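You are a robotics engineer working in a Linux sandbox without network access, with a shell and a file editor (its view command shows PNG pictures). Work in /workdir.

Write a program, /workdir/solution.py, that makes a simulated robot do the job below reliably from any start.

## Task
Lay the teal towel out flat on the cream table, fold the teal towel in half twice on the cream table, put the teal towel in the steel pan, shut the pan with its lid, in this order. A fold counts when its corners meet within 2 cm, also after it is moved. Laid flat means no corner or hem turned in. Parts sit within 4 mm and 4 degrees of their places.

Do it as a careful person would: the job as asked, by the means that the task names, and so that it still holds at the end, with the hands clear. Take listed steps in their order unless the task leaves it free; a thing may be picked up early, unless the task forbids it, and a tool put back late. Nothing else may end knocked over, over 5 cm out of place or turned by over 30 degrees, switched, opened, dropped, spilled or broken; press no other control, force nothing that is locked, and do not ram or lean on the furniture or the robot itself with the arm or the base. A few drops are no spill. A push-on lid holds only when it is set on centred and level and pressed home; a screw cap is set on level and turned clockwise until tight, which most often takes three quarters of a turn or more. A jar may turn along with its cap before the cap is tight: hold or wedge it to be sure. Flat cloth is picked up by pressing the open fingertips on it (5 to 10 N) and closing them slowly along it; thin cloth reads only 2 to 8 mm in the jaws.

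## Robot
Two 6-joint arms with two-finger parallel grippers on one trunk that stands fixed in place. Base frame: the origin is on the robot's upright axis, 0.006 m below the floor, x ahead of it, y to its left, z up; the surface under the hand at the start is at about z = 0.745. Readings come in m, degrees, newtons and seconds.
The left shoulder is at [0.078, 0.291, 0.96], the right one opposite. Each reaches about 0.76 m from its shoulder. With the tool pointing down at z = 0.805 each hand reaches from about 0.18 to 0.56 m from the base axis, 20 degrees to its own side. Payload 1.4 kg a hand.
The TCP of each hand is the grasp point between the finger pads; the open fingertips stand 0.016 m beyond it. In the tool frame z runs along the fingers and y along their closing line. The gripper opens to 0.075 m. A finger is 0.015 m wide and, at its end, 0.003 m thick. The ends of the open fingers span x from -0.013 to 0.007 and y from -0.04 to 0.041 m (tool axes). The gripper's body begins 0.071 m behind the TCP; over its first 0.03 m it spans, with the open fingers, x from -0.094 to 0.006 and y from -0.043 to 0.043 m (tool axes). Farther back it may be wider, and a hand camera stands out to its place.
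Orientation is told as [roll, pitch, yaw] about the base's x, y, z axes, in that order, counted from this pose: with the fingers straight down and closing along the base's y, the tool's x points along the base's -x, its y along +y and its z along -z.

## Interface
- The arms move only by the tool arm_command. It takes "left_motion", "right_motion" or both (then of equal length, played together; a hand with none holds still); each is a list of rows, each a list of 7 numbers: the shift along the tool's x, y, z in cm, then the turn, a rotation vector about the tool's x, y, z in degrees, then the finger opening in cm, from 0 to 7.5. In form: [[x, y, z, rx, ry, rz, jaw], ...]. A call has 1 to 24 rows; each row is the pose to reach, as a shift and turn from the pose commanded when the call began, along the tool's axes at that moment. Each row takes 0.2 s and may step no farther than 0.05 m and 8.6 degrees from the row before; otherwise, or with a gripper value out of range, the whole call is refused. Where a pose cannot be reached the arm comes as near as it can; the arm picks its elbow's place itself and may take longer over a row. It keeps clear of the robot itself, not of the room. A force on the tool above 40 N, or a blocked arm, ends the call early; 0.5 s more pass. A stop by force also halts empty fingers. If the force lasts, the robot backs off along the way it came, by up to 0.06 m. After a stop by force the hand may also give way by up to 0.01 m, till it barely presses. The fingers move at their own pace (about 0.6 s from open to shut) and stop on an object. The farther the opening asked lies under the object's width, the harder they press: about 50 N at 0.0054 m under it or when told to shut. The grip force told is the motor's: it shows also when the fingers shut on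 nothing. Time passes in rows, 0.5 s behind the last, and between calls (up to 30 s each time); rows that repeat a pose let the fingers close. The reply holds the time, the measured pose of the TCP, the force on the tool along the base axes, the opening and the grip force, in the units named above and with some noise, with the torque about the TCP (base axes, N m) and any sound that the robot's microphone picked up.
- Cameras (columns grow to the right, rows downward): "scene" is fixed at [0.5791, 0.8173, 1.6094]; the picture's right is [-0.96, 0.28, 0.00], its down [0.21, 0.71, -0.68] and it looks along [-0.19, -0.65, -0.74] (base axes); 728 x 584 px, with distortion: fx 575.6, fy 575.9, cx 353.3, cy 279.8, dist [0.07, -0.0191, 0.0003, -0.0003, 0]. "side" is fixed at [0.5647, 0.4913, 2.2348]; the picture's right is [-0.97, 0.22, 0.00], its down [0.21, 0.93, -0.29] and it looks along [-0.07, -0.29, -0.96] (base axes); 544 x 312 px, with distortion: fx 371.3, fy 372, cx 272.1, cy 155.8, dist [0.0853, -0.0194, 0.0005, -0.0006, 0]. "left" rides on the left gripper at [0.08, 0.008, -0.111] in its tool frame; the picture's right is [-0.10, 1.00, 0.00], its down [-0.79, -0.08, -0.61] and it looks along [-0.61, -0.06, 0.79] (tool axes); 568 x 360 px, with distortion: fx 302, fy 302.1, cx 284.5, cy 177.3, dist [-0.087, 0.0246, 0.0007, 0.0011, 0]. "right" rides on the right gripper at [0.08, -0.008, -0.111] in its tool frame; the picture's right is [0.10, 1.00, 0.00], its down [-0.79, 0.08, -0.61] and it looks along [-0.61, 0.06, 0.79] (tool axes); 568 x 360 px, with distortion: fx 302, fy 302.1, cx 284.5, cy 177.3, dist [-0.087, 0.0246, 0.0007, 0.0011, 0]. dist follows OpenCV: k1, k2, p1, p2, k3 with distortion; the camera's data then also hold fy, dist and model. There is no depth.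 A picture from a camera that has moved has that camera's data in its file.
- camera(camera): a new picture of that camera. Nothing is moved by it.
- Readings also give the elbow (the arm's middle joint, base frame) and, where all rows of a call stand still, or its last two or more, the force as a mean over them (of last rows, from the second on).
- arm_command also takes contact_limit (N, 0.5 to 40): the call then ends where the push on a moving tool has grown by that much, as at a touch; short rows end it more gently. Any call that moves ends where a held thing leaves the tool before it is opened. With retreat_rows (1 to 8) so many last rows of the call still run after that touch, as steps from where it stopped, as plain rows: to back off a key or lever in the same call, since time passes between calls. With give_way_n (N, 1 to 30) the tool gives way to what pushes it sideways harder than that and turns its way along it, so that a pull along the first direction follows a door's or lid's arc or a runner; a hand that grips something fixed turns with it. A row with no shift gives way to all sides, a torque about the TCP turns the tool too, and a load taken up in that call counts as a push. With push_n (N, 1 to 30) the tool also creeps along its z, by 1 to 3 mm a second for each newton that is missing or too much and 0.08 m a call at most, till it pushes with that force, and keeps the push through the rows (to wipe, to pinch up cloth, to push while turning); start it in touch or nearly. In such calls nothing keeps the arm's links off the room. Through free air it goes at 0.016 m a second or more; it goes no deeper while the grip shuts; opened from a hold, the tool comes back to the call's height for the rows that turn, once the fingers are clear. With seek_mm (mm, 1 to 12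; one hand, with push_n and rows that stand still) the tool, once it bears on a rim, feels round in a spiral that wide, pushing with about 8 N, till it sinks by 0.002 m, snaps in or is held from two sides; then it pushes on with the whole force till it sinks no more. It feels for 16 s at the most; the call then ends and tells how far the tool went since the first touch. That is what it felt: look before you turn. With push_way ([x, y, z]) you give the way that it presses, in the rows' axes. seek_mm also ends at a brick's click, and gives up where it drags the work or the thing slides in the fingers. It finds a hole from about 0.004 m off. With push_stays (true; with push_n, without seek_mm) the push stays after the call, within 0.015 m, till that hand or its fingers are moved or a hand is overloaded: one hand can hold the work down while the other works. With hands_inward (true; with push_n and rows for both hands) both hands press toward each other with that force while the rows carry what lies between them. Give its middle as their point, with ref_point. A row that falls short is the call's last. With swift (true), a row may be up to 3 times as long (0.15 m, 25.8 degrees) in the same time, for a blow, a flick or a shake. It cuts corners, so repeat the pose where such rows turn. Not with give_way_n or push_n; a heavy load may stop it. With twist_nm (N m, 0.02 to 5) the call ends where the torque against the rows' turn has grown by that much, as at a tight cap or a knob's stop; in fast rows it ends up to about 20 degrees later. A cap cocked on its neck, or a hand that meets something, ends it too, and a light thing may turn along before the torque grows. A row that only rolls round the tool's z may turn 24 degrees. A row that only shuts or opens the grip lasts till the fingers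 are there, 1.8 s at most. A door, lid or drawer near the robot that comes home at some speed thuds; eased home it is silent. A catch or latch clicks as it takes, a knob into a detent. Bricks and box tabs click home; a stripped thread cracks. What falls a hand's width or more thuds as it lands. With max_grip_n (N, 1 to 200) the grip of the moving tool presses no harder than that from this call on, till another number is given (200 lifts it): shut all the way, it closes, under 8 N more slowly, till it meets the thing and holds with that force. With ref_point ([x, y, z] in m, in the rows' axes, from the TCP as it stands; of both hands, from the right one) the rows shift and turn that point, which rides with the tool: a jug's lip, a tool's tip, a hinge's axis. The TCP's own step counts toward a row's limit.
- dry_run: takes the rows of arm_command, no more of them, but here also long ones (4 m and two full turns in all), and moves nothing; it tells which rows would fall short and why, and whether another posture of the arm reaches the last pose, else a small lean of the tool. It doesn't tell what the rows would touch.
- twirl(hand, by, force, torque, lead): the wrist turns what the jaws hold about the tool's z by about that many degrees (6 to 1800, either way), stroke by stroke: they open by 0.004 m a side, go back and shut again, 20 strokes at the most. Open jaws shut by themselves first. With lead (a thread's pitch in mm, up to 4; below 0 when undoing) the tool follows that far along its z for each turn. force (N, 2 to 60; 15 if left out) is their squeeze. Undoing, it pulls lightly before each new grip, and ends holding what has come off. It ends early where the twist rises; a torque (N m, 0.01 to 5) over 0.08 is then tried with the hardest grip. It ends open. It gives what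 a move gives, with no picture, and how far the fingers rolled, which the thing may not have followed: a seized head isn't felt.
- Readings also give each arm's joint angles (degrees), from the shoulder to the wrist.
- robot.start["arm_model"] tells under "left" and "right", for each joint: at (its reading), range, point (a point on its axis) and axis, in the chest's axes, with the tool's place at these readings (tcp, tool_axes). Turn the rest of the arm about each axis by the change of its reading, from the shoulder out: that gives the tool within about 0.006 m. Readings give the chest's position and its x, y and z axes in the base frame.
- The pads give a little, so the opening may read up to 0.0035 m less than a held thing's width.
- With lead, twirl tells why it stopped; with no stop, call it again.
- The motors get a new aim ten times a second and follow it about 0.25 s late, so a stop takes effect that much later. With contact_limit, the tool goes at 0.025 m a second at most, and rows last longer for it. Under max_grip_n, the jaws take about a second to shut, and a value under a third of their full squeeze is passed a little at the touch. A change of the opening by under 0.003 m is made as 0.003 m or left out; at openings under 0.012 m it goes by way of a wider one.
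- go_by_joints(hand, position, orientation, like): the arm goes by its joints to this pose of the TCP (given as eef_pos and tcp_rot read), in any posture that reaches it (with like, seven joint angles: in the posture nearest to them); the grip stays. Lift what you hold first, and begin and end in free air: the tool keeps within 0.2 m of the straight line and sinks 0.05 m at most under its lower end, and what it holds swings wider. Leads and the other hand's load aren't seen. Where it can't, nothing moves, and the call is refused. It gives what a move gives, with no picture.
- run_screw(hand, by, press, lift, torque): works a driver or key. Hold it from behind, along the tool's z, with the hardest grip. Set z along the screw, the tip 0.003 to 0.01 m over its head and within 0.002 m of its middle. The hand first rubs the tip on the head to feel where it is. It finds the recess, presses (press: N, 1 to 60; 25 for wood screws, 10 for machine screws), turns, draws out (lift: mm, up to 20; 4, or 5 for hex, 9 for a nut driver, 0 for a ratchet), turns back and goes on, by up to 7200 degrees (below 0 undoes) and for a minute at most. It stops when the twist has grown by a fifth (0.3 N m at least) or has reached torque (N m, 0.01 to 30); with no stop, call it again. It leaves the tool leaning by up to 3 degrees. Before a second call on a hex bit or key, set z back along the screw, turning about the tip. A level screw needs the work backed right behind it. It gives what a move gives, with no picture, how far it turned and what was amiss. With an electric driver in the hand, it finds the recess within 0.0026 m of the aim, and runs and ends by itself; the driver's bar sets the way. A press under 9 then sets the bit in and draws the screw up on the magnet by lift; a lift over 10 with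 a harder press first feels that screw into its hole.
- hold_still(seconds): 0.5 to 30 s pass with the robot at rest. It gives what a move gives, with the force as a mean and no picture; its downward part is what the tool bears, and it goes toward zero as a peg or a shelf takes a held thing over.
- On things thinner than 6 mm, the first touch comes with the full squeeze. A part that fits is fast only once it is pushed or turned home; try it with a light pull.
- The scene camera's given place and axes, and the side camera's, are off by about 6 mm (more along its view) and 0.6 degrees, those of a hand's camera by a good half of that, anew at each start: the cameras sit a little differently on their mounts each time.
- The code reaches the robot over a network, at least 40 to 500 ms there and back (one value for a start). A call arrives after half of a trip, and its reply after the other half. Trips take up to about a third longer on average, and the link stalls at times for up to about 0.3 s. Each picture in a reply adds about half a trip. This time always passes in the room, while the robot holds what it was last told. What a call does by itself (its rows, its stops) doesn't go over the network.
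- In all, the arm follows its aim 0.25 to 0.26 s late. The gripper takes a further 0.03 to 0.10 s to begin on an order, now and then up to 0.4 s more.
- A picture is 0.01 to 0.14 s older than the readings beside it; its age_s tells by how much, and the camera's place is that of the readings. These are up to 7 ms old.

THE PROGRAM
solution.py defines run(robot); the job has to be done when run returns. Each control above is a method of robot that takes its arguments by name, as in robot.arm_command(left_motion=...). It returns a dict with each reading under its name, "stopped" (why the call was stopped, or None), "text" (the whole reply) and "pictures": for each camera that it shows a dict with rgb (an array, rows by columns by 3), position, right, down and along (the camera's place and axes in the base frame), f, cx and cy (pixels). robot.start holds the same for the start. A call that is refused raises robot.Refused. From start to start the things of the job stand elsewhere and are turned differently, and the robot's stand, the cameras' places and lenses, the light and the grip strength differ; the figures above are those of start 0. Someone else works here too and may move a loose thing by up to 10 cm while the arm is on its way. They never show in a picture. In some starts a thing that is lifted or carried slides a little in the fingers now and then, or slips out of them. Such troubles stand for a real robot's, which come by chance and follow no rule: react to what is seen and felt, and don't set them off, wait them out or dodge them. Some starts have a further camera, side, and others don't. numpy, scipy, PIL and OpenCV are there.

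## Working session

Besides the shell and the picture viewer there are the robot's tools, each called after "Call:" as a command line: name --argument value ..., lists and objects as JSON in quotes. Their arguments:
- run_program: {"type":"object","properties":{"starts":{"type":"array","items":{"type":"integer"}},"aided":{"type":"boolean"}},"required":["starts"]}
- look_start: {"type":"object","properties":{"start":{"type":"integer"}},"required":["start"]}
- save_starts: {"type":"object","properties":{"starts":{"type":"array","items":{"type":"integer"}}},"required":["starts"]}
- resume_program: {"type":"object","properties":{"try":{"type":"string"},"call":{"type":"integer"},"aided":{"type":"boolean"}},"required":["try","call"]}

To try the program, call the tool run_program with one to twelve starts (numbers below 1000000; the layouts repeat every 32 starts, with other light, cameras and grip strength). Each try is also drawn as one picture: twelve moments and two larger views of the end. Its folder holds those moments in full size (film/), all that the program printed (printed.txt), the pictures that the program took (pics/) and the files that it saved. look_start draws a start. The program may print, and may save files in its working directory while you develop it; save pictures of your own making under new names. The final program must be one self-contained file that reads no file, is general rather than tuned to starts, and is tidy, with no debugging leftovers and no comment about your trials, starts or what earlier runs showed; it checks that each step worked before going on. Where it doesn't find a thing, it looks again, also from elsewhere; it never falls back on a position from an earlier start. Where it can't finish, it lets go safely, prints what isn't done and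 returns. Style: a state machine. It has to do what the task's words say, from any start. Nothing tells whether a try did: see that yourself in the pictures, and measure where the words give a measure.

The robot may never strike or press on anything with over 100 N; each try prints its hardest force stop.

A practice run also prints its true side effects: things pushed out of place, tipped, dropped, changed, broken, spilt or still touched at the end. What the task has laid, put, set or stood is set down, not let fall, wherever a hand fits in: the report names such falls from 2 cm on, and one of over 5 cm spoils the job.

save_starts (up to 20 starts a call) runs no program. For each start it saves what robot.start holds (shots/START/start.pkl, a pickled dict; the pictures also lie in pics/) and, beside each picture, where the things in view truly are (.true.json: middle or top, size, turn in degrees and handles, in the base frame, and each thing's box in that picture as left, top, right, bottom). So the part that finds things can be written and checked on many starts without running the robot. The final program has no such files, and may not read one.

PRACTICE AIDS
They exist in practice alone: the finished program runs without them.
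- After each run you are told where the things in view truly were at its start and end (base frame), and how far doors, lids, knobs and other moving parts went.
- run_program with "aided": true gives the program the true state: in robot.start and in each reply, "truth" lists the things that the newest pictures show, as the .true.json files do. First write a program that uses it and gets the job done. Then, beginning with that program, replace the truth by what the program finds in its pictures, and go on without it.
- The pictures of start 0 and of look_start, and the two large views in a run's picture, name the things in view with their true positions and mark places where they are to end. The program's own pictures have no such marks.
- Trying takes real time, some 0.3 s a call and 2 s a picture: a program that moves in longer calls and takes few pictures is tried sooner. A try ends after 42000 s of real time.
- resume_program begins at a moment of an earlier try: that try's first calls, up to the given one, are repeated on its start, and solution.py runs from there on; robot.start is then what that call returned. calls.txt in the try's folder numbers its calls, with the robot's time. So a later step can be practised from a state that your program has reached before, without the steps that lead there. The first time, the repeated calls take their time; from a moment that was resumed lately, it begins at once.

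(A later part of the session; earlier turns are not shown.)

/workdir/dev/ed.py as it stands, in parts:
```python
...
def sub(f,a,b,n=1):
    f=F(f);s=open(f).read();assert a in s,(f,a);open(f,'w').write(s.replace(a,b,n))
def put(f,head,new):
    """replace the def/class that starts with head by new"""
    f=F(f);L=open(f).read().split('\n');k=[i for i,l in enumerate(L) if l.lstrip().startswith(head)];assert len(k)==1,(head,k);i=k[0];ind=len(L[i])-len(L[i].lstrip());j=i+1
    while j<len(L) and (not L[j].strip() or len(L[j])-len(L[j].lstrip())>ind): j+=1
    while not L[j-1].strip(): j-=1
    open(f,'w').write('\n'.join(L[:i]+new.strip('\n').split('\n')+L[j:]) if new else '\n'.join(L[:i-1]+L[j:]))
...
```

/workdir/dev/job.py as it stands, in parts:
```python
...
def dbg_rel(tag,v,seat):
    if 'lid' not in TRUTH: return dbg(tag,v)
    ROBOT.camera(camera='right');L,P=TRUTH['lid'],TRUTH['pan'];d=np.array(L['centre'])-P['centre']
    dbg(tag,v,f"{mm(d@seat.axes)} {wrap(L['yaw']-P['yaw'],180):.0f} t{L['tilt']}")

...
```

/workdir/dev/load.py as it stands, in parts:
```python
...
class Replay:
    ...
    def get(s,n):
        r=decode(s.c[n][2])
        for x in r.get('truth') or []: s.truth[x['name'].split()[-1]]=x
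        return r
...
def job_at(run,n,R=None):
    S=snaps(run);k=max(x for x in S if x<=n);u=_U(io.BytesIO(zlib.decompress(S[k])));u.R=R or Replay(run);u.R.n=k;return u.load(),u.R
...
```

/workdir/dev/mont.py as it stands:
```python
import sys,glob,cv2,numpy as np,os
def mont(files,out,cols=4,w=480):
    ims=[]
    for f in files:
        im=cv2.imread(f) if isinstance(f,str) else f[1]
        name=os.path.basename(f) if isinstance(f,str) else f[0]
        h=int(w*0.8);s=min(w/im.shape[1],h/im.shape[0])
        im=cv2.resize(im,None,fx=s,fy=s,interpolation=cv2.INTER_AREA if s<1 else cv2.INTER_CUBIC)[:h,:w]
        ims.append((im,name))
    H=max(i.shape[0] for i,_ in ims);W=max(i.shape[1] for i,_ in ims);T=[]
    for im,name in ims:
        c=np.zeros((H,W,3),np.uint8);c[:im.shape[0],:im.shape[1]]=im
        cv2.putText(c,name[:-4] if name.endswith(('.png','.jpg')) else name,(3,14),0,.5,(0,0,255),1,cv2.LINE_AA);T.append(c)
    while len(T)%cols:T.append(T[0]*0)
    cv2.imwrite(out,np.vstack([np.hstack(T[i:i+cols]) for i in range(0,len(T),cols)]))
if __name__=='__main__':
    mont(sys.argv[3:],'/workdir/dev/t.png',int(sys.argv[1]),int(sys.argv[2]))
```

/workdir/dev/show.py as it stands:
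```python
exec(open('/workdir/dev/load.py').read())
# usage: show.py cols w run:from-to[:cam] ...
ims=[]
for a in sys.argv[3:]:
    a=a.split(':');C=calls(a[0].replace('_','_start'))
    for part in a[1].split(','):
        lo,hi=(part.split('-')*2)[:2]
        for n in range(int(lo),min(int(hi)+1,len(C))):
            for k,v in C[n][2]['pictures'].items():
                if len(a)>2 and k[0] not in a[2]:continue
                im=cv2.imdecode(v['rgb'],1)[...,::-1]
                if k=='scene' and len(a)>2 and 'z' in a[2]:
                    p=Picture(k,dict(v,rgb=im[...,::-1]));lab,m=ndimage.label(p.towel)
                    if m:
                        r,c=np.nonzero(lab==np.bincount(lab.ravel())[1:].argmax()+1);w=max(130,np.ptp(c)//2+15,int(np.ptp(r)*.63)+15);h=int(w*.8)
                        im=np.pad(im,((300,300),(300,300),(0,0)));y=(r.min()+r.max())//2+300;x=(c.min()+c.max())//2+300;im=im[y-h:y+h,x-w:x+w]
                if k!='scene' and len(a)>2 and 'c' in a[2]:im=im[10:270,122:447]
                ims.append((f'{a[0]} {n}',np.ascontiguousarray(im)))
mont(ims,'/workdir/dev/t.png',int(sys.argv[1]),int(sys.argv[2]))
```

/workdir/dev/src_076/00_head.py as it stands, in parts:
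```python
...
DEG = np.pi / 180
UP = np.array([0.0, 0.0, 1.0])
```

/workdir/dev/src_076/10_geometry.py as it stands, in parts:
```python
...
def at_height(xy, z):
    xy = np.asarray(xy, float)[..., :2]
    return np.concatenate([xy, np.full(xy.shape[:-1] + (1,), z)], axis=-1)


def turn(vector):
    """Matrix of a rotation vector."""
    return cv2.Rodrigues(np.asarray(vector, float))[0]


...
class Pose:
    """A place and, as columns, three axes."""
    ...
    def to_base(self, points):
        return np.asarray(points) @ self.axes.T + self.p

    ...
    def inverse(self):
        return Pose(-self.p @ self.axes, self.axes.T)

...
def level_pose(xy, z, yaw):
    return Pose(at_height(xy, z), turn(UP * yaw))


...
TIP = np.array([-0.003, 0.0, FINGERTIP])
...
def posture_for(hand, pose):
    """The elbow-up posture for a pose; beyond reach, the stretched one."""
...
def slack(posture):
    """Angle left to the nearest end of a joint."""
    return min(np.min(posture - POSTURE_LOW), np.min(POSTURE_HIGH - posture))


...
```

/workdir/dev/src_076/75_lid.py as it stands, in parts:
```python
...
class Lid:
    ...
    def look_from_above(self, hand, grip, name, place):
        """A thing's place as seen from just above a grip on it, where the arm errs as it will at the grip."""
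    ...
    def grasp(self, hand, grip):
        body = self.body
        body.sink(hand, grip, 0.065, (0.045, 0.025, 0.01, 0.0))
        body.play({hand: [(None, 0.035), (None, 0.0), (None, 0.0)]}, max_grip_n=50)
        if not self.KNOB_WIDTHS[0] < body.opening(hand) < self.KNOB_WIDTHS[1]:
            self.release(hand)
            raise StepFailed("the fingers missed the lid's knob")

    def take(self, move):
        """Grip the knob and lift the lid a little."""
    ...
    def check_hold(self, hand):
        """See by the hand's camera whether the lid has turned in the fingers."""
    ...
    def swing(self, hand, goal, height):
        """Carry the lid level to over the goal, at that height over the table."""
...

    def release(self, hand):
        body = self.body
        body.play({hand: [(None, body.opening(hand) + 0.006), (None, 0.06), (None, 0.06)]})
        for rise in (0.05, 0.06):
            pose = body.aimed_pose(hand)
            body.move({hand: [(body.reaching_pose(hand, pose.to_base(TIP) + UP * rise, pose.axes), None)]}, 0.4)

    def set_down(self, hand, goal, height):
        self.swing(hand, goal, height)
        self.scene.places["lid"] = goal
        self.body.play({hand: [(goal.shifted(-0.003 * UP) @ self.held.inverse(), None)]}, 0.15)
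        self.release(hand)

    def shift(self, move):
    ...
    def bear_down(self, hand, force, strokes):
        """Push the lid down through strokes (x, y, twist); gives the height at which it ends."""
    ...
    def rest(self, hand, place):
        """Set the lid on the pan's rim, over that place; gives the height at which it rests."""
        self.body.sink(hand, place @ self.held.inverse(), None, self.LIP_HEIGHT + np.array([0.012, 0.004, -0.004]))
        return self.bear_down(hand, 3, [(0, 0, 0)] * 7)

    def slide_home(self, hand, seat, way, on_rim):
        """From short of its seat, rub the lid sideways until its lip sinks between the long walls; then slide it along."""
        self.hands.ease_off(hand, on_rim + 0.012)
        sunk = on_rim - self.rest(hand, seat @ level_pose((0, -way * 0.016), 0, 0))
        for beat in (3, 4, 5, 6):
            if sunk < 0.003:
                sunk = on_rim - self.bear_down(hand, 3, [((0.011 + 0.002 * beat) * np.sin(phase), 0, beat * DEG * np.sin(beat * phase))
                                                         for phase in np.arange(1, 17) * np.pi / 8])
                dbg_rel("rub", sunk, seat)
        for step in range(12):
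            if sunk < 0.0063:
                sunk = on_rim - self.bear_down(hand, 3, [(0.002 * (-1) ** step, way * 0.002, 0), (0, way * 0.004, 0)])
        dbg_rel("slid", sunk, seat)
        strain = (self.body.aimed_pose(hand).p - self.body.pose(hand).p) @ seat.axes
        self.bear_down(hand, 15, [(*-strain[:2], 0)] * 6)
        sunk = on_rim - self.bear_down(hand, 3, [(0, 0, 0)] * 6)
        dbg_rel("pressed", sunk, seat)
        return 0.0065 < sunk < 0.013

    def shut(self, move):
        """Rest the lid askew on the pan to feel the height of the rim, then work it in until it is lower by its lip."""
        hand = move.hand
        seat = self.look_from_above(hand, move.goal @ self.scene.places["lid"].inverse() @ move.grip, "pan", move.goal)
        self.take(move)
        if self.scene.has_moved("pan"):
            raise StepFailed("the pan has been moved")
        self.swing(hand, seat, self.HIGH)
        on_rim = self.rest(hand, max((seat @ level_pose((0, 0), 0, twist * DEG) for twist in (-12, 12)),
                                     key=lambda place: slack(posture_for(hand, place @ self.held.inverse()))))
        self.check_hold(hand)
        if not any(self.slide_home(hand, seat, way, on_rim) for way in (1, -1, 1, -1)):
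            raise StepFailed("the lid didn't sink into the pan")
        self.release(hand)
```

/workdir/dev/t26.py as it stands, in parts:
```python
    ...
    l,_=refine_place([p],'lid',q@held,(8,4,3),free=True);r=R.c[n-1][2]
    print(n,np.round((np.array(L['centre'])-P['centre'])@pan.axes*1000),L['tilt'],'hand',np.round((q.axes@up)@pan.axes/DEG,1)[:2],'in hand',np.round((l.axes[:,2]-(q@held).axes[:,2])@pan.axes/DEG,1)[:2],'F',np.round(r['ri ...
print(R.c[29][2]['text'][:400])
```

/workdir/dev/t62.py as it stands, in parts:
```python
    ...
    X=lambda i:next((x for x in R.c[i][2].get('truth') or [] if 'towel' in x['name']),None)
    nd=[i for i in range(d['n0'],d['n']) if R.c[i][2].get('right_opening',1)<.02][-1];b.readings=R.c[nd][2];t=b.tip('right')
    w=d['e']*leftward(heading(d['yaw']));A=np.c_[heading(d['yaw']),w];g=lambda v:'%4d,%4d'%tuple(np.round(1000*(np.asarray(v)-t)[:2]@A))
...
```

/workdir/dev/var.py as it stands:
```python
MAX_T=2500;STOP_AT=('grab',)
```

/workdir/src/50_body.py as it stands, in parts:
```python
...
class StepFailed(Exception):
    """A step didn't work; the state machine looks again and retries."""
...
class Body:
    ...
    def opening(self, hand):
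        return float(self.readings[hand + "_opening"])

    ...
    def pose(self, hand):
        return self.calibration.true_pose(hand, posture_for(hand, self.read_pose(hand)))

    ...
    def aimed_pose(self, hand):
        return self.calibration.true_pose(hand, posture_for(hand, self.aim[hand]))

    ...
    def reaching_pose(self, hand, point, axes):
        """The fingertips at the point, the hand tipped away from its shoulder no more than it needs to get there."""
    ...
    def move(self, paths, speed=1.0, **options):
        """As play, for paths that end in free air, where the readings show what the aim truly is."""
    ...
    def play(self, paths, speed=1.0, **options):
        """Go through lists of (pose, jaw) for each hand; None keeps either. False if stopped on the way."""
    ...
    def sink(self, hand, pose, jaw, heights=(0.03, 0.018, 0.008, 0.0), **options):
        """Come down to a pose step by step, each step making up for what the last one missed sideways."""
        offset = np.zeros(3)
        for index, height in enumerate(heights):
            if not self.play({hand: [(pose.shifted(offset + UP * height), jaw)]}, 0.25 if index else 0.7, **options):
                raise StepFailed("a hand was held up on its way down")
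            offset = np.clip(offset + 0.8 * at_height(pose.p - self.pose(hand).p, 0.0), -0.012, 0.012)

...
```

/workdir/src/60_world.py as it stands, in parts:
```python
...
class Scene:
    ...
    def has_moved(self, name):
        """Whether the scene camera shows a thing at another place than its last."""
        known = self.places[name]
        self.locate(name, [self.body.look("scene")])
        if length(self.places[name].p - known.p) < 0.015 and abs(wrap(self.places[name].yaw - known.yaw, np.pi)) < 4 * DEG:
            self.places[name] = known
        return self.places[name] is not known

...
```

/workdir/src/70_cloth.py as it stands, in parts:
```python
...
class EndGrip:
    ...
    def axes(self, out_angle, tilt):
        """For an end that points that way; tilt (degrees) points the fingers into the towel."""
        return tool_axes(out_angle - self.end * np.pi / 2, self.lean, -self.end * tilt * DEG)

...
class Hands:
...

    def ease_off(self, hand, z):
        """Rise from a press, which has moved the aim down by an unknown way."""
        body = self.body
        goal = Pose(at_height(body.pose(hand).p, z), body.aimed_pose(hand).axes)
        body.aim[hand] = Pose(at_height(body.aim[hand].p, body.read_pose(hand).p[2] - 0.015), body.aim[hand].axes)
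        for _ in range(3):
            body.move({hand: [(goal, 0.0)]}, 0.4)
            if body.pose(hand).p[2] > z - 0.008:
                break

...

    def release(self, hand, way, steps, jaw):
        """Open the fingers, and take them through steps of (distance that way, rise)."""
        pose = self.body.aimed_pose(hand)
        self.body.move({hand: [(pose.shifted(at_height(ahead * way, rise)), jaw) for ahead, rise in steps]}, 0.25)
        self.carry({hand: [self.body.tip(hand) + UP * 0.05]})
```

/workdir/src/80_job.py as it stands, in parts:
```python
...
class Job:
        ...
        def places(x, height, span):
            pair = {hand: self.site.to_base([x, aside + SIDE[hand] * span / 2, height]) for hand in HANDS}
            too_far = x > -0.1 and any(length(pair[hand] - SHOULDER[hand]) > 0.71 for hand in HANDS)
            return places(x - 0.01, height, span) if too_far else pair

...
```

```bash
cd /workdir; cat > dev/t63.py <<'E'
exec(open('/workdir/dev/load.py').read())
run=sys.argv[1].replace('_','_start');lo,hi=int(sys.argv[2]),int(sys.argv[3]);job,R=job_at(run,lo);b=job.body
for n in range(lo,min(hi,len(R.c))):
    name,kw,r=R.c[n]
    if 'right_opening' not in r: continue
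    b.readings=r;T={x['name'].split()[-1]:x for x in r.get('truth') or [] if 'centre' in x}
    if 'lid' not in T or 'pan' not in T: continue
    L,P=T['lid'],T['pan'];ax=turn(UP*P['yaw']*DEG);p=b.pose('right');m=lambda v:np.round(1000*np.array(v)).astype(int)
    print(n,kw.get('push_n',''),'lid',m((np.array(L['centre'])-P['centre'])@ax),L['tilt'],'tcp-lid',m((p.p-L['centre'])@ax),'z %.1f'%(1000*(p.p[2]-job.scene.table_z)),'lean',np.round(p.axes[:2,2]@ax[:2,:2]/DEG,1),'F',np.round(np.array(r['right_wrist_force'])@ax),'pan',m(P['centre'][:2]),r['right_opening'])
E
python3 dev/t63.py 078_24 134 175; python3 dev/show.py 3 520 078_24:103-109,175-182:r
```

```text
134  lid [377 208 -10] 0 tcp-lid [ 9 -2 60] z 80.3 lean [ 0.2 -0.1] F [0. 0. 0.] pan [ 540 -413] 0.0647
135  lid [377 208 -10] 0 tcp-lid [ 6  0 40] z 60.4 lean [ 0.2 -0.3] F [ 1. -0.  1.] pan [ 540 -413] 0.0647
136  lid [377 208 -10] 0 tcp-lid [ 5  1 25] z 45.2 lean [ 0.2 -0.2] F [ 1. -1.  1.] pan [ 540 -413] 0.0647
137  lid [377 208 -10] 0 tcp-lid [ 5  1 14] z 34.1 lean [ 0. -0.] F [-1.  1.  1.] pan [ 540 -413] 0.0647
138  lid [377 208 -10] 0 tcp-lid [ 5  0 14] z 33.7 lean [ 0. -0.] F [-1.  1. -0.] pan [ 540 -413] 0.0307
139  lid [374 211  -4] 1 tcp-lid [ 4 -1 15] z 41.1 lean [-0.8  0.7] F [-0.  0. -2.] pan [ 540 -413] 0.0307
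141  lid [35 19 74] 1 tcp-lid [-1 -2 14] z 117.9 lean [ 0.6 -0. ] F [ 1.  7. -2.] pan [ 540 -413] 0.0307
142  lid [10  5 71] 2 tcp-lid [-8 -8 18] z 118.8 lean [0.8 0.2] F [ 2.  9. -5.] pan [ 540 -413] 0.0307
143  lid [ 4  3 56] 2 tcp-lid [-4 -4 16] z 101.6 lean [0.7 0.8] F [ 1.  7. -4.] pan [ 540 -413] 0.0307
144  lid [ 3 -1 52] 1 tcp-lid [-5 -4 16] z 97.8 lean [ 0.4 -0.1] F [ 1.  3. -2.] pan [ 540 -413] 0.0307
145  lid [ 1 -1 50] 0 tcp-lid [-4 -4 15] z 94.8 lean [-0.  -0.7] F [ 1. -6. -0.] pan [ 540 -413] 0.0307
146 3 lid [ 1  0 50] 0 tcp-lid [-3 -5 14] z 94.1 lean [-0.  -0.7] F [ 1. -6.  2.] pan [ 540 -413] 0.0307
148  lid [ 1  0 66] 1 tcp-lid [-3 -6 17] z 112.9 lean [0.2 0.2] F [ 0.  8. -4.] pan [ 540 -413] 0.0307
149  lid [ 6 -9 61] 1 tcp-lid [-6 -8 18] z 109.0 lean [ 0.2 -2.6] F [ 0.  8. -4.] pan [ 540 -413] 0.0307
150  lid [  6 -11  54] 2 tcp-lid [-7 -8 18] z 102.3 lean [ 0.2 -2.9] F [-1. -4. -2.] pan [ 540 -413] 0.0307
151  lid [  4 -10  48] 2 tcp-lid [-7 -8 17] z 95.1 lean [-0.  -2.7] F [-1. -9.  2.] pan [ 540 -413] 0.0307
152 3 lid [  4 -10  48] 2 tcp-lid [-7 -7 17] z 94.9 lean [-0.  -2.7] F [-0. -6.  1.] pan [ 540 -413] 0.0307
153 3 lid [ -2 -16  46] 2 tcp-lid [-8 -7 17] z 92.8 lean [ 0.4 -4.1] F [ 3. -1.  0.] pan [ 539 -416] 0.0307
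154 3 lid [ -1 -16  46] 2 tcp-lid [-4 -7 16] z 92.0 lean [ 0.3 -4.1] F [-1. -3.  3.] pan [ 539 -416] 0.0307
156 3 lid [ -1 -19  46] 2 tcp-lid [-9 -6 16] z 92.0 lean [-0.2 -4.7] F [ 3. -5.  4.] pan [ 539 -416] 0.0307
157 3 lid [  0 -17  46] 2 tcp-lid [-4 -7 16] z 91.8 lean [-0.1 -4.7] F [-1. -8.  5.] pan [ 539 -417] 0.0307
159 3 lid [ -1 -21  46] 2 tcp-lid [-8 -6 16] z 91.6 lean [-1.4 -4.7] F [3. 9. 2.] pan [ 539 -413] 0.0307
160 3 lid [ -1 -20  46] 2 tcp-lid [-4 -7 15] z 90.9 lean [-0.  -4.9] F [-0.  5.  4.] pan [ 538 -417] 0.0307
162 3 lid [ -1 -18  46] 2 tcp-lid [-3 -6 15] z 90.6 lean [-0.2 -4.9] F [-0. -3.  3.] pan [ 538 -417] 0.0307
163 3 lid [ -1 -15  46] 2 tcp-lid [-2 -5 14] z 90.1 lean [-0.2 -5. ] F [ -2. -10.   3.] pan [ 538 -417] 0.0307
164 3 lid [  0 -12  46] 2 tcp-lid [-2 -4 13] z 89.1 lean [-0.3 -4.8] F [ 0. -5.  2.] pan [ 538 -417] 0.0307
165 3 lid [-1 -9 46] 2 tcp-lid [-1 -3 12] z 88.4 lean [-0.4 -4.8] F [-2. -5.  3.] pan [ 538 -417] 0.0307
166 3 lid [-1 -7 46] 2 tcp-lid [-1 -1 12] z 88.0 lean [-0.4 -4.8] F [-1. -6.  4.] pan [ 538 -417] 0.0307
167 3 lid [-1 -3 46] 2 tcp-lid [ 0 -1 11] z 87.4 lean [-0.5 -4.7] F [-1. -7.  4.] pan [ 538 -417] 0.0307
169 15 lid [-1 -6 46] 2 tcp-lid [-1 -4 10] z 85.6 lean [-0.9 -4.1] F [ 2.  8. 11.] pan [ 538 -417] 0.0307
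170 3 lid [-1 -6 46] 2 tcp-lid [-1 -3 11] z 87.0 lean [-0.9 -4.1] F [2. 3. 6.] pan [ 538 -417] 0.0307
172  lid [ 0 -5 46] 2 tcp-lid [ -5 -10   9] z 84.8 lean [-1.6 -4.8] F [0. 1. 4.] pan [ 538 -417] 0.06
173  lid [ 0 -5 46] 2 tcp-lid [ 0 -4 38] z 113.7 lean [-1.2 -3.1] F [-1.  5. -1.] pan [ 538 -417] 0.06
174  lid [ 0 -5 46] 2 tcp-lid [ 1 -5 95] z 170.6 lean [-1.  -5.9] F [-2. -9.  3.] pan [ 538 -417] 0.06
```

View /workdir/dev/t.png

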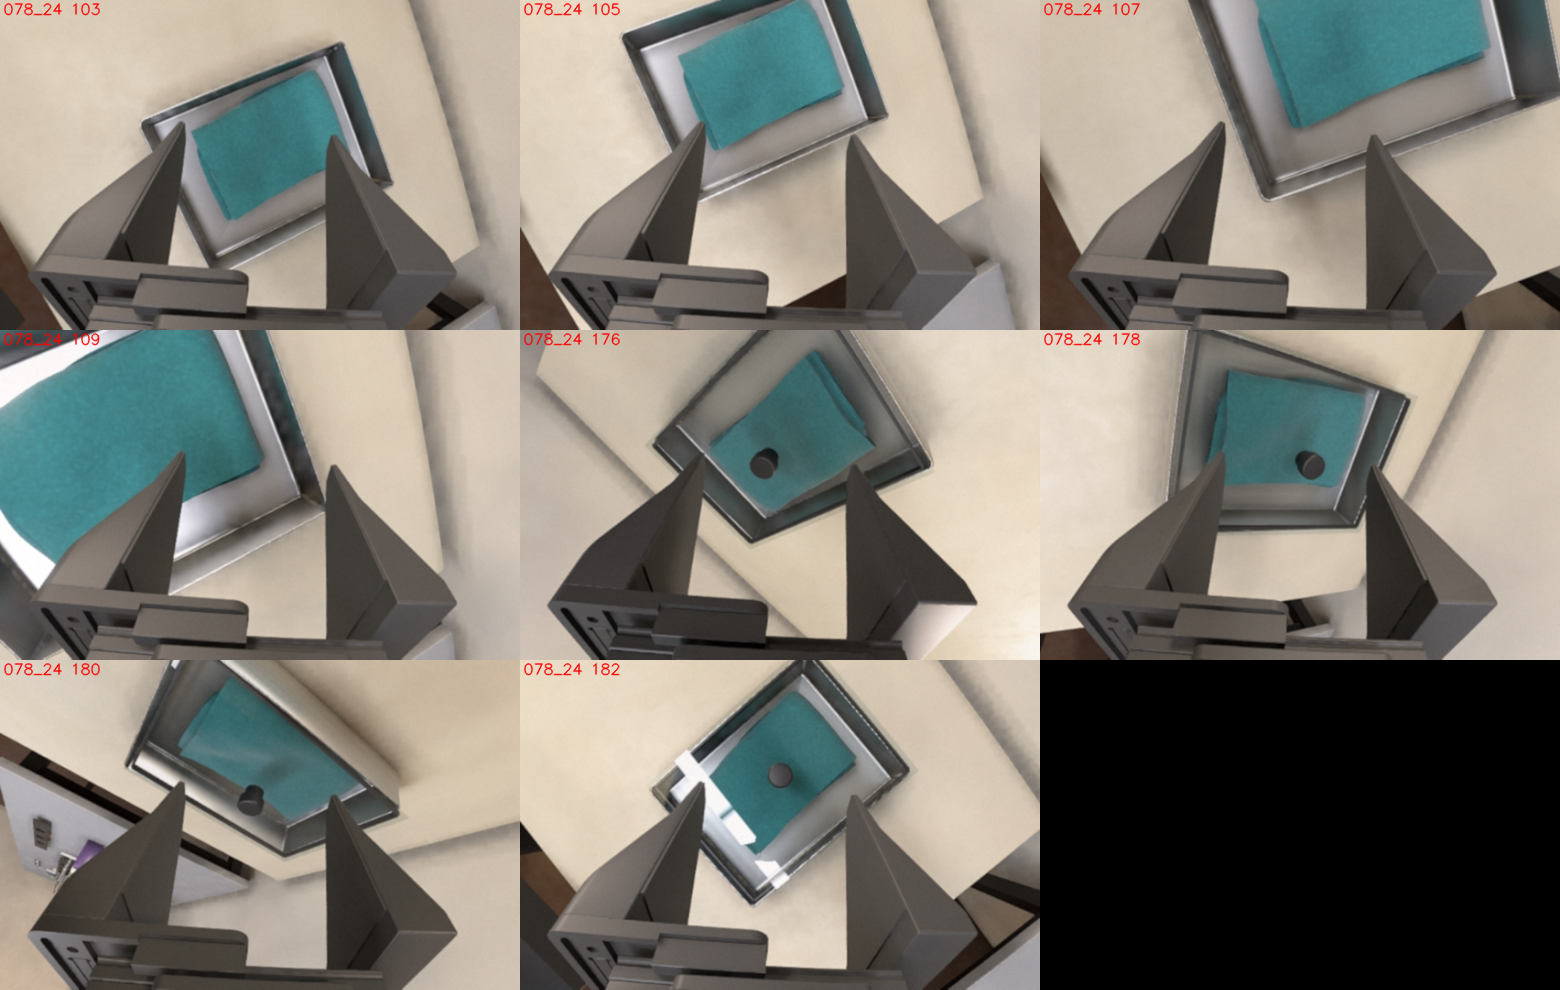

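```bash
cd /workdir; cat > dev/e1.py <<'E'
exec(open('/workdir/dev/ed.py').read())
sub(70,'def ease_off(self, hand, z):','def ease_off(self, hand, z, jaw=0.0):')
sub(70,'body.move({hand: [(goal, 0.0)]}, 0.4)','body.move({hand: [(goal, jaw)]}, 0.4)')
put(75,'def slide_home','''
    def slide_home(self, hand, seat, way, on_rim):
        """From short of its seat, rub the lid sideways until its lip sinks between the long walls; then slide it along."""
        self.hands.ease_off(hand, on_rim + 0.012)
        sunk = on_rim - self.rest(hand, seat @ level_pose((0, -way * 0.016), 0, 0))
        for beat in (3, 4, 5, 6):
            if sunk < 0.003 or beat == 3:
                sunk = on_rim - self.bear_down(hand, 3, [((0.011 + 0.002 * beat) * np.sin(phase), 0, beat * DEG * np.sin(beat * phase))
                                                         for phase in np.arange(1, 17) * np.pi / 8])
                dbg_rel("rub", sunk, seat)
        deep_steps = 0
        for step in range(12):
            if deep_steps < 4:
                sunk = on_rim - self.bear_down(hand, 3, [(0.002 * (-1) ** step, way * 0.002, 0), (0, way * 0.004, 0)])
                deep_steps += sunk > 0.0063
        dbg_rel("slid", sunk, seat)
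        strain = (self.body.aimed_pose(hand).p - self.body.pose(hand).p) @ seat.axes
        self.bear_down(hand, 15, [(*-strain[:2], 0)] * 6)
        self.bear_down(hand, 3, [(0, 0, 0)] * 6)

    def feel_glass(self, hand, grip):
        """Let go of the knob and press the fingertips on the glass around it; gives the height at which they stop.

        With the knob in the fingers, the play in the joints blurs this height too much.
        """
        body, jaw = self.body, 0.06
        body.play({hand: [(None, body.opening(hand) + 0.006), (None, jaw), (None, jaw)]})
        self.hands.ease_off(hand, grip.p[2] + 0.03, jaw)
        body.sink(hand, grip, jaw, (0.04, 0.02, 0.008, -0.004))
        body.play({hand: [(None, jaw)] * 12}, push_n=8, push_way=(-grip.axes[2]).tolist())
        height = body.pose(hand).p[2]
        self.hands.ease_off(hand, grip.p[2] + 0.045, jaw)
        return height
''')
put(75,'def shut(','''
    def shut(self, move):
        """Rest the lid askew on the pan to feel its height there, then work it in until it is lower by its lip."""
        body, hand = self.body, move.hand
        seat = self.look_from_above(hand, move.goal @ self.scene.places["lid"].inverse() @ move.grip, "pan", move.goal)
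        self.take(move)
        if self.scene.has_moved("pan"):
            raise StepFailed("the pan has been moved")
        self.swing(hand, seat, self.HIGH)
        askew = max((seat @ level_pose((0, 0), 0, twist * DEG) for twist in (-12, 12)),
                    key=lambda place: slack(posture_for(hand, place @ self.held.inverse())))
        on_rim, probe = self.rest(hand, askew), seat @ self.held.inverse()
        grip = Pose(body.pose(hand).p, (askew @ self.held.inverse()).axes)
        glass = self.feel_glass(hand, Pose(at_height(grip.p, probe.p[2] + self.LIP_HEIGHT), probe.axes))
        dbg_rel("glass", glass - self.scene.table_z, seat)
        for way in (1, -1, 1, -1):
            self.grasp(hand, grip)
            self.check_hold(hand)
            self.slide_home(hand, seat, way, on_rim)
            grip = Pose(at_height(body.pose(hand).p, probe.p[2]), (seat @ self.held.inverse()).axes)
            sunk = glass - self.feel_glass(hand, Pose(grip.p, probe.axes))
            dbg_rel("felt", sunk, seat)
            if 0.006 < sunk < 0.012:
                self.rise(hand)
                return
        self.grasp(hand, grip)
        raise StepFailed("the lid didn't sink into the pan")
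''')
put(75,'def release(','''
    def release(self, hand):
        self.open_gently(hand)
        self.rise(hand)

    def open_gently(self, hand):
        self.body.play({hand: [(None, self.body.opening(hand) + 0.006), (None, 0.06), (None, 0.06)]})

    def rise(self, hand):
        for way in (0.05, 0.06):
            pose = self.body.aimed_pose(hand)
            self.body.move({hand: [(self.body.reaching_pose(hand, pose.to_base(TIP) + UP * way, pose.axes), None)]}, 0.4)
''')
sub(75,'''        body, jaw = self.body, 0.06
        body.play({hand: [(None, body.opening(hand) + 0.006), (None, jaw), (None, jaw)]})
''','''        body, jaw = self.body, 0.06
        self.open_gently(hand)
''')
E
python3 dev/e1.py; sed -n '/def find_knob/,$p' src/30_rigid.py; echo "MAX_T=2000" > dev/var.py; dev/build.sh dev/var.py dev/job.py
```

```text
def find_knob(pictures, centre, heights):
    """The top of the lid's knob, near the centre and at one of these heights; None if the pictures agree on none."""
    grid, best = plan_grid(centre, 0, 0.24, 0.002), (0.28, None)
    for z in heights:
        _, top, _, (column, row) = cv2.minMaxLoc(np.mean([knob_scores(p, at_height(grid, z)) for p in pictures], axis=0))
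        if top > best[0]:
            best = (top, at_height(grid[row, column], z))
    dbg("knob", *best)
    return best[1]
built
undefined set() set() unused set()
```

Call:
run_program --starts '[1,3,4,5,7,10,11,15,17,19,20,22]' --aided true

```text
start 1: the program ran to its end; ended at 2046 s after 1219 calls; force stops 0; side effects: face towel is still touched; picture: runs/079_start1/film.png
truly, at the start (base frame, m): teal towel middle [0.364, 0.027, 0.758], its own corners [[0.459, 0.082, 0.742], [0.357, -0.034, 0.739], [0.39, 0.007, 0.799], [0.259, 0.131, 0.74]], 28% lying open; cream table top [0.472, 0.017, 0.737], turned -96.0 degrees; steel pan top [0.435, -0.306, 0.741], turned -156.0 degrees; steel pan middle [0.435, -0.306, 0.767], turned -156.0 degrees; clear pan lid middle [0.51, 0.393, 0.757], turned 53.0 degrees
truly, at the end (base frame, m): teal towel middle [0.401, 0.203, 0.754], its own corners [[0.377, 0.129, 0.74], [0.377, 0.386, 0.74], [0.396, 0.404, 0.752], [0.401, 0.153, 0.739]], 32% lying open; cream table top [0.472, 0.017, 0.737], turned -96.0 degrees; steel pan top [0.435, -0.306, 0.741], turned -156.0 degrees; steel pan middle [0.435, -0.306, 0.767], turned -156.0 degrees; clear pan lid middle [0.357, 0.558, 0.757], turned 83.0 degrees

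start 3: the program ran to its end; ended at 650 s after 383 calls; force stops 0; side effects: none; picture: runs/079_start3/film.png
truly, at the start (base frame, m): teal towel middle [0.302, 0.071, 0.758], its own corners [[0.372, 0.149, 0.739], [0.316, -0.012, 0.737], [0.381, 0.042, 0.751], [0.17, 0.146, 0.737]], 24% lying open; cream table top [0.473, 0.071, 0.734], turned -84.0 degrees; steel pan top [0.463, -0.233, 0.738], turned -96.0 degrees; steel pan middle [0.463, -0.233, 0.764], turned -96.0 degrees; clear pan lid middle [0.3, 0.407, 0.754], turned 34.0 degrees
truly, at the end (base frame, m): teal towel middle [0.455, -0.221, 0.755], its own corners [[0.365, -0.29, 0.762], [0.368, -0.298, 0.741], [0.362, -0.293, 0.745], [0.351, -0.293, 0.748]], 24% lying open; cream table top [0.473, 0.071, 0.734], turned -84.0 degrees; steel pan top [0.459, -0.233, 0.738], turned -97.0 degrees; steel pan middle [0.459, -0.233, 0.764], turned -97.0 degrees; clear pan lid middle [0.461, -0.232, 0.806], turned 83.0 degrees

start 4: the program ran to its end; ended at 2041 s after 970 calls; force stops 0; side effects: none; picture: runs/079_start4/film.png
truly, at the start (base frame, m): teal towel middle [0.469, 0.015, 0.761], its own corners [[0.56, 0.077, 0.746], [0.478, -0.063, 0.742], [0.489, -0.004, 0.812], [0.361, 0.116, 0.742]], 28% lying open; cream table top [0.522, 0.02, 0.74], turned -92.0 degrees; steel pan top [0.421, -0.308, 0.743], turned 27.0 degrees; steel pan middle [0.421, -0.308, 0.769], turned 27.0 degrees; clear pan lid middle [0.384, 0.387, 0.759], turned -109.0 degrees
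truly, at the end (base frame, m): teal towel middle [0.393, 0.117, 0.746], its own corners [[0.449, -0.108, 0.742], [0.457, 0.34, 0.742], [0.466, 0.338, 0.746], [0.453, -0.108, 0.748]], 51% lying open; cream table top [0.522, 0.02, 0.74], turned -92.0 degrees; steel pan top [0.421, -0.308, 0.743], turned 27.0 degrees; steel pan middle [0.421, -0.308, 0.769], turned 27.0 degrees; clear pan lid middle [0.446, 0.516, 0.759], turned -95.0 degrees

start 5: the program ran to its end; ended at 2049 s after 1056 calls; force stops 0; side effects: none; picture: runs/079_start5/film.png
truly, at the start (base frame, m): teal towel middle [0.39, -0.049, 0.765], its own corners [[0.485, 0.003, 0.748], [0.389, -0.13, 0.746], [0.431, -0.076, 0.801], [0.293, 0.061, 0.746]], 26% lying open; cream table top [0.492, -0.074, 0.743], turned -100.0 degrees; steel pan top [0.372, -0.375, 0.747], turned -84.0 degrees; steel pan middle [0.372, -0.375, 0.773], turned -84.0 degrees; clear pan lid middle [0.555, 0.262, 0.763], turned 105.0 degrees
truly, at the end (base frame, m): teal towel middle [0.403, 0.149, 0.757], its own corners [[0.46, 0.04, 0.752], [0.472, 0.036, 0.754], [0.465, 0.05, 0.766], [0.464, 0.042, 0.746]], 27% lying open; cream table top [0.492, -0.074, 0.743], turned -100.0 degrees; steel pan top [0.372, -0.375, 0.747], turned -84.0 degrees; steel pan middle [0.372, -0.375, 0.773], turned -84.0 degrees; clear pan lid middle [0.403, 0.437, 0.763], turned 83.0 degrees

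start 7: the program ran to its end; ended at 2013 s after 1229 calls; force stops 0; side effects: face towel is still touched; picture: runs/079_start7/film.png
truly, at the start (base frame, m): teal towel middle [0.386, -0.153, 0.769], its own corners [[0.486, -0.11, 0.754], [0.371, -0.227, 0.751], [0.387, -0.162, 0.812], [0.295, -0.033, 0.751]], 29% lying open; cream table top [0.479, -0.13, 0.748], turned -104.0 degrees; steel pan top [0.417, -0.47, 0.752], turned 159.0 degrees; steel pan middle [0.417, -0.47, 0.778], turned 159.0 degrees; clear pan lid middle [0.438, 0.25, 0.768], turned 63.0 degrees
truly, at the end (base frame, m): teal towel middle [0.411, 0.114, 0.79], its own corners [[0.358, 0.219, 0.964], [0.444, 0.1, 0.751], [0.372, -0.107, 0.786], [0.306, 0.196, 0.751]], 27% lying open; cream table top [0.479, -0.13, 0.748], turned -104.0 degrees; steel pan top [0.417, -0.47, 0.752], turned 159.0 degrees; steel pan middle [0.417, -0.47, 0.778], turned 159.0 degrees; clear pan lid middle [0.432, 0.422, 0.768], turned 73.0 degrees

start 10: the program ran to its end; ended at 1063 s after 667 calls; force stops 0; side effects: none; picture: runs/079_start10/film.png
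truly, at the start (base frame, m): teal towel middle [0.51, 0.039, 0.767], its own corners [[0.606, 0.085, 0.748], [0.495, -0.044, 0.747], [0.572, -0.012, 0.768], [0.417, 0.159, 0.747]], 25% lying open; cream table top [0.615, 0.056, 0.744], turned -96.0 degrees; steel pan top [0.453, -0.368, 0.748], turned -48.0 degrees; steel pan middle [0.453, -0.368, 0.774], turned -48.0 degrees; clear pan lid middle [0.645, 0.416, 0.764], turned -63.0 degrees
truly, at the end (base frame, m): teal towel middle [0.447, -0.362, 0.764], its own corners [[0.398, -0.466, 0.751], [0.407, -0.475, 0.765], [0.394, -0.483, 0.762], [0.401, -0.48, 0.751]], 25% lying open; cream table top [0.615, 0.056, 0.744], turned -96.0 degrees; steel pan top [0.452, -0.366, 0.748], turned -50.0 degrees; steel pan middle [0.452, -0.366, 0.774], turned -50.0 degrees; clear pan lid middle [0.452, -0.367, 0.816], turned 130.0 degrees

start 11: the program ran to its end; ended at 2019 s after 1222 calls; force stops 0; side effects: none; picture: runs/079_start11/film.png
truly, at the start (base frame, m): teal towel middle [0.391, -0.135, 0.771], its own corners [[0.479, -0.072, 0.756], [0.402, -0.22, 0.753], [0.45, -0.175, 0.793], [0.278, -0.04, 0.753]], 26% lying open; cream table top [0.468, -0.143, 0.75], turned -99.0 degrees; steel pan top [0.409, -0.467, 0.754], turned 40.0 degrees; steel pan middle [0.409, -0.467, 0.78], turned 40.0 degrees; clear pan lid middle [0.476, 0.196, 0.77], turned -138.0 degrees
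truly, at the end (base frame, m): teal towel middle [0.409, -0.456, 0.771], its own corners [[0.293, -0.441, 0.757], [0.292, -0.452, 0.774], [0.286, -0.434, 0.761], [0.29, -0.448, 0.762]], 25% lying open; cream table top [0.468, -0.143, 0.75], turned -99.0 degrees; steel pan top [0.409, -0.467, 0.754], turned 40.0 degrees; steel pan middle [0.409, -0.467, 0.78], turned 40.0 degrees; clear pan lid middle [0.373, 0.363, 0.77], turned -94.0 degrees

start 15: the program ran to its end; ended at 631 s after 405 calls; force stops 1, the hardest at 40 N; side effects: none; picture: runs/079_start15/film.png
truly, at the start (base frame, m): teal towel middle [0.437, -0.016, 0.755], its own corners [[0.534, 0.037, 0.739], [0.455, -0.087, 0.745], [0.46, -0.044, 0.791], [0.341, 0.098, 0.736]], 27% lying open; cream table top [0.465, -0.042, 0.733], turned -95.0 degrees; steel pan top [0.446, -0.356, 0.737], turned -63.0 degrees; steel pan middle [0.446, -0.356, 0.763], turned -63.0 degrees; clear pan lid middle [0.381, 0.319, 0.753], turned -24.0 degrees
truly, at the end (base frame, m): teal towel middle [0.441, -0.359, 0.751], its own corners [[0.383, -0.477, 0.748], [0.377, -0.461, 0.745], [0.382, -0.465, 0.74], [0.389, -0.474, 0.756]], 26% lying open; cream table top [0.465, -0.042, 0.733], turned -95.0 degrees; steel pan top [0.445, -0.358, 0.737], turned -62.0 degrees; steel pan middle [0.445, -0.358, 0.763], turned -62.0 degrees; clear pan lid middle [0.444, -0.359, 0.805], turned -62.0 degrees

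start 17: the program ran to its end; ended at 2002 s after 1082 calls; force stops 0; side effects: none; picture: runs/079_start17/film.png
truly, at the start (base frame, m): teal towel middle [0.447, 0.029, 0.768], its own corners [[0.547, 0.065, 0.751], [0.446, -0.044, 0.755], [0.499, -0.02, 0.782], [0.365, 0.157, 0.748]], 26% lying open; cream table top [0.481, -0.008, 0.745], turned -99.0 degrees; steel pan top [0.423, -0.362, 0.749], turned -43.0 degrees; steel pan middle [0.423, -0.362, 0.775], turned -43.0 degrees; clear pan lid middle [0.577, 0.355, 0.765], turned -15.0 degrees
truly, at the end (base frame, m): teal towel middle [0.466, -0.325, 0.767], its own corners [[0.458, -0.263, 0.781], [0.448, -0.43, 0.76], [0.453, -0.453, 0.752], [0.506, -0.26, 0.778]], 25% lying open; cream table top [0.481, -0.008, 0.745], turned -99.0 degrees; steel pan top [0.423, -0.362, 0.749], turned -43.0 degrees; steel pan middle [0.423, -0.362, 0.775], turned -43.0 degrees; clear pan lid middle [0.382, 0.54, 0.765], turned -90.0 degrees

start 19: the program ran to its end; ended at 2005 s after 1086 calls; force stops 0; side effects: none; picture: runs/079_start19/film.png
truly, at the start (base frame, m): teal towel middle [0.554, 0.051, 0.753], its own corners [[0.626, 0.132, 0.737], [0.586, -0.028, 0.734], [0.608, 0.03, 0.78], [0.424, 0.121, 0.734]], 26% lying open; cream table top [0.609, 0.058, 0.731], turned -92.0 degrees; steel pan top [0.54, -0.322, 0.735], turned -108.0 degrees; steel pan middle [0.54, -0.322, 0.761], turned -108.0 degrees; clear pan lid middle [0.523, 0.427, 0.751], turned -3.0 degrees
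truly, at the end (base frame, m): teal towel middle [0.472, 0.097, 0.734], its own corners [[0.329, 0.324, 0.734], [0.325, -0.12, 0.738], [0.622, -0.128, 0.734], [0.623, 0.317, 0.736]], 100% lying open; cream table top [0.609, 0.058, 0.731], turned -92.0 degrees; steel pan top [0.54, -0.322, 0.735], turned -108.0 degrees; steel pan middle [0.54, -0.322, 0.761], turned -108.0 degrees; clear pan lid middle [0.444, 0.552, 0.751], turned 87.0 degrees

start 20: the program ran to its end; ended at 1139 s after 583 calls; force stops 0; side effects: none; picture: runs/079_start20/film.png
truly, at the start (base frame, m): teal towel middle [0.373, 0.063, 0.757], its own corners [[0.44, 0.149, 0.74], [0.406, -0.012, 0.737], [0.422, 0.055, 0.793], [0.24, 0.125, 0.738]], 26% lying open; cream table top [0.477, 0.082, 0.735], turned -76.0 degrees; steel pan top [0.567, -0.218, 0.739], turned -179.0 degrees; steel pan middle [0.567, -0.218, 0.765], turned -179.0 degrees; clear pan lid middle [0.321, 0.413, 0.755], turned 166.0 degrees
truly, at the end (base frame, m): teal towel middle [0.579, -0.215, 0.752], its own corners [[0.645, -0.292, 0.742], [0.634, -0.318, 0.761], [0.64, -0.321, 0.746], [0.649, -0.316, 0.742]], 26% lying open; cream table top [0.477, 0.082, 0.735], turned -76.0 degrees; steel pan top [0.57, -0.213, 0.739], turned -179.0 degrees; steel pan middle [0.57, -0.213, 0.765], turned -179.0 degrees; clear pan lid middle [0.569, -0.212, 0.807], turned 1.0 degrees

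start 22: the program ran to its end; ended at 689 s after 412 calls; force stops 0; side effects: none; picture: runs/079_start22/film.png
truly, at the start (base frame, m): teal towel middle [0.382, -0.055, 0.761], its own corners [[0.438, 0.035, 0.743], [0.421, -0.129, 0.742], [0.436, -0.069, 0.796], [0.243, 0.002, 0.743]], 27% lying open; cream table top [0.531, -0.041, 0.74], turned -84.0 degrees; steel pan top [0.553, -0.374, 0.744], turned 149.0 degrees; steel pan middle [0.553, -0.374, 0.77], turned 149.0 degrees; clear pan lid middle [0.56, 0.263, 0.76], turned 95.0 degrees
truly, at the end (base frame, m): teal towel middle [0.543, -0.387, 0.756], its own corners [[0.539, -0.51, 0.758], [0.545, -0.51, 0.754], [0.548, -0.504, 0.75], [0.548, -0.506, 0.779]], 26% lying open; cream table top [0.531, -0.041, 0.74], turned -84.0 degrees; steel pan top [0.552, -0.376, 0.744], turned 149.0 degrees; steel pan middle [0.552, -0.376, 0.77], turned 149.0 degrees; clear pan lid middle [0.553, -0.378, 0.812], turned 149.0 degrees
```

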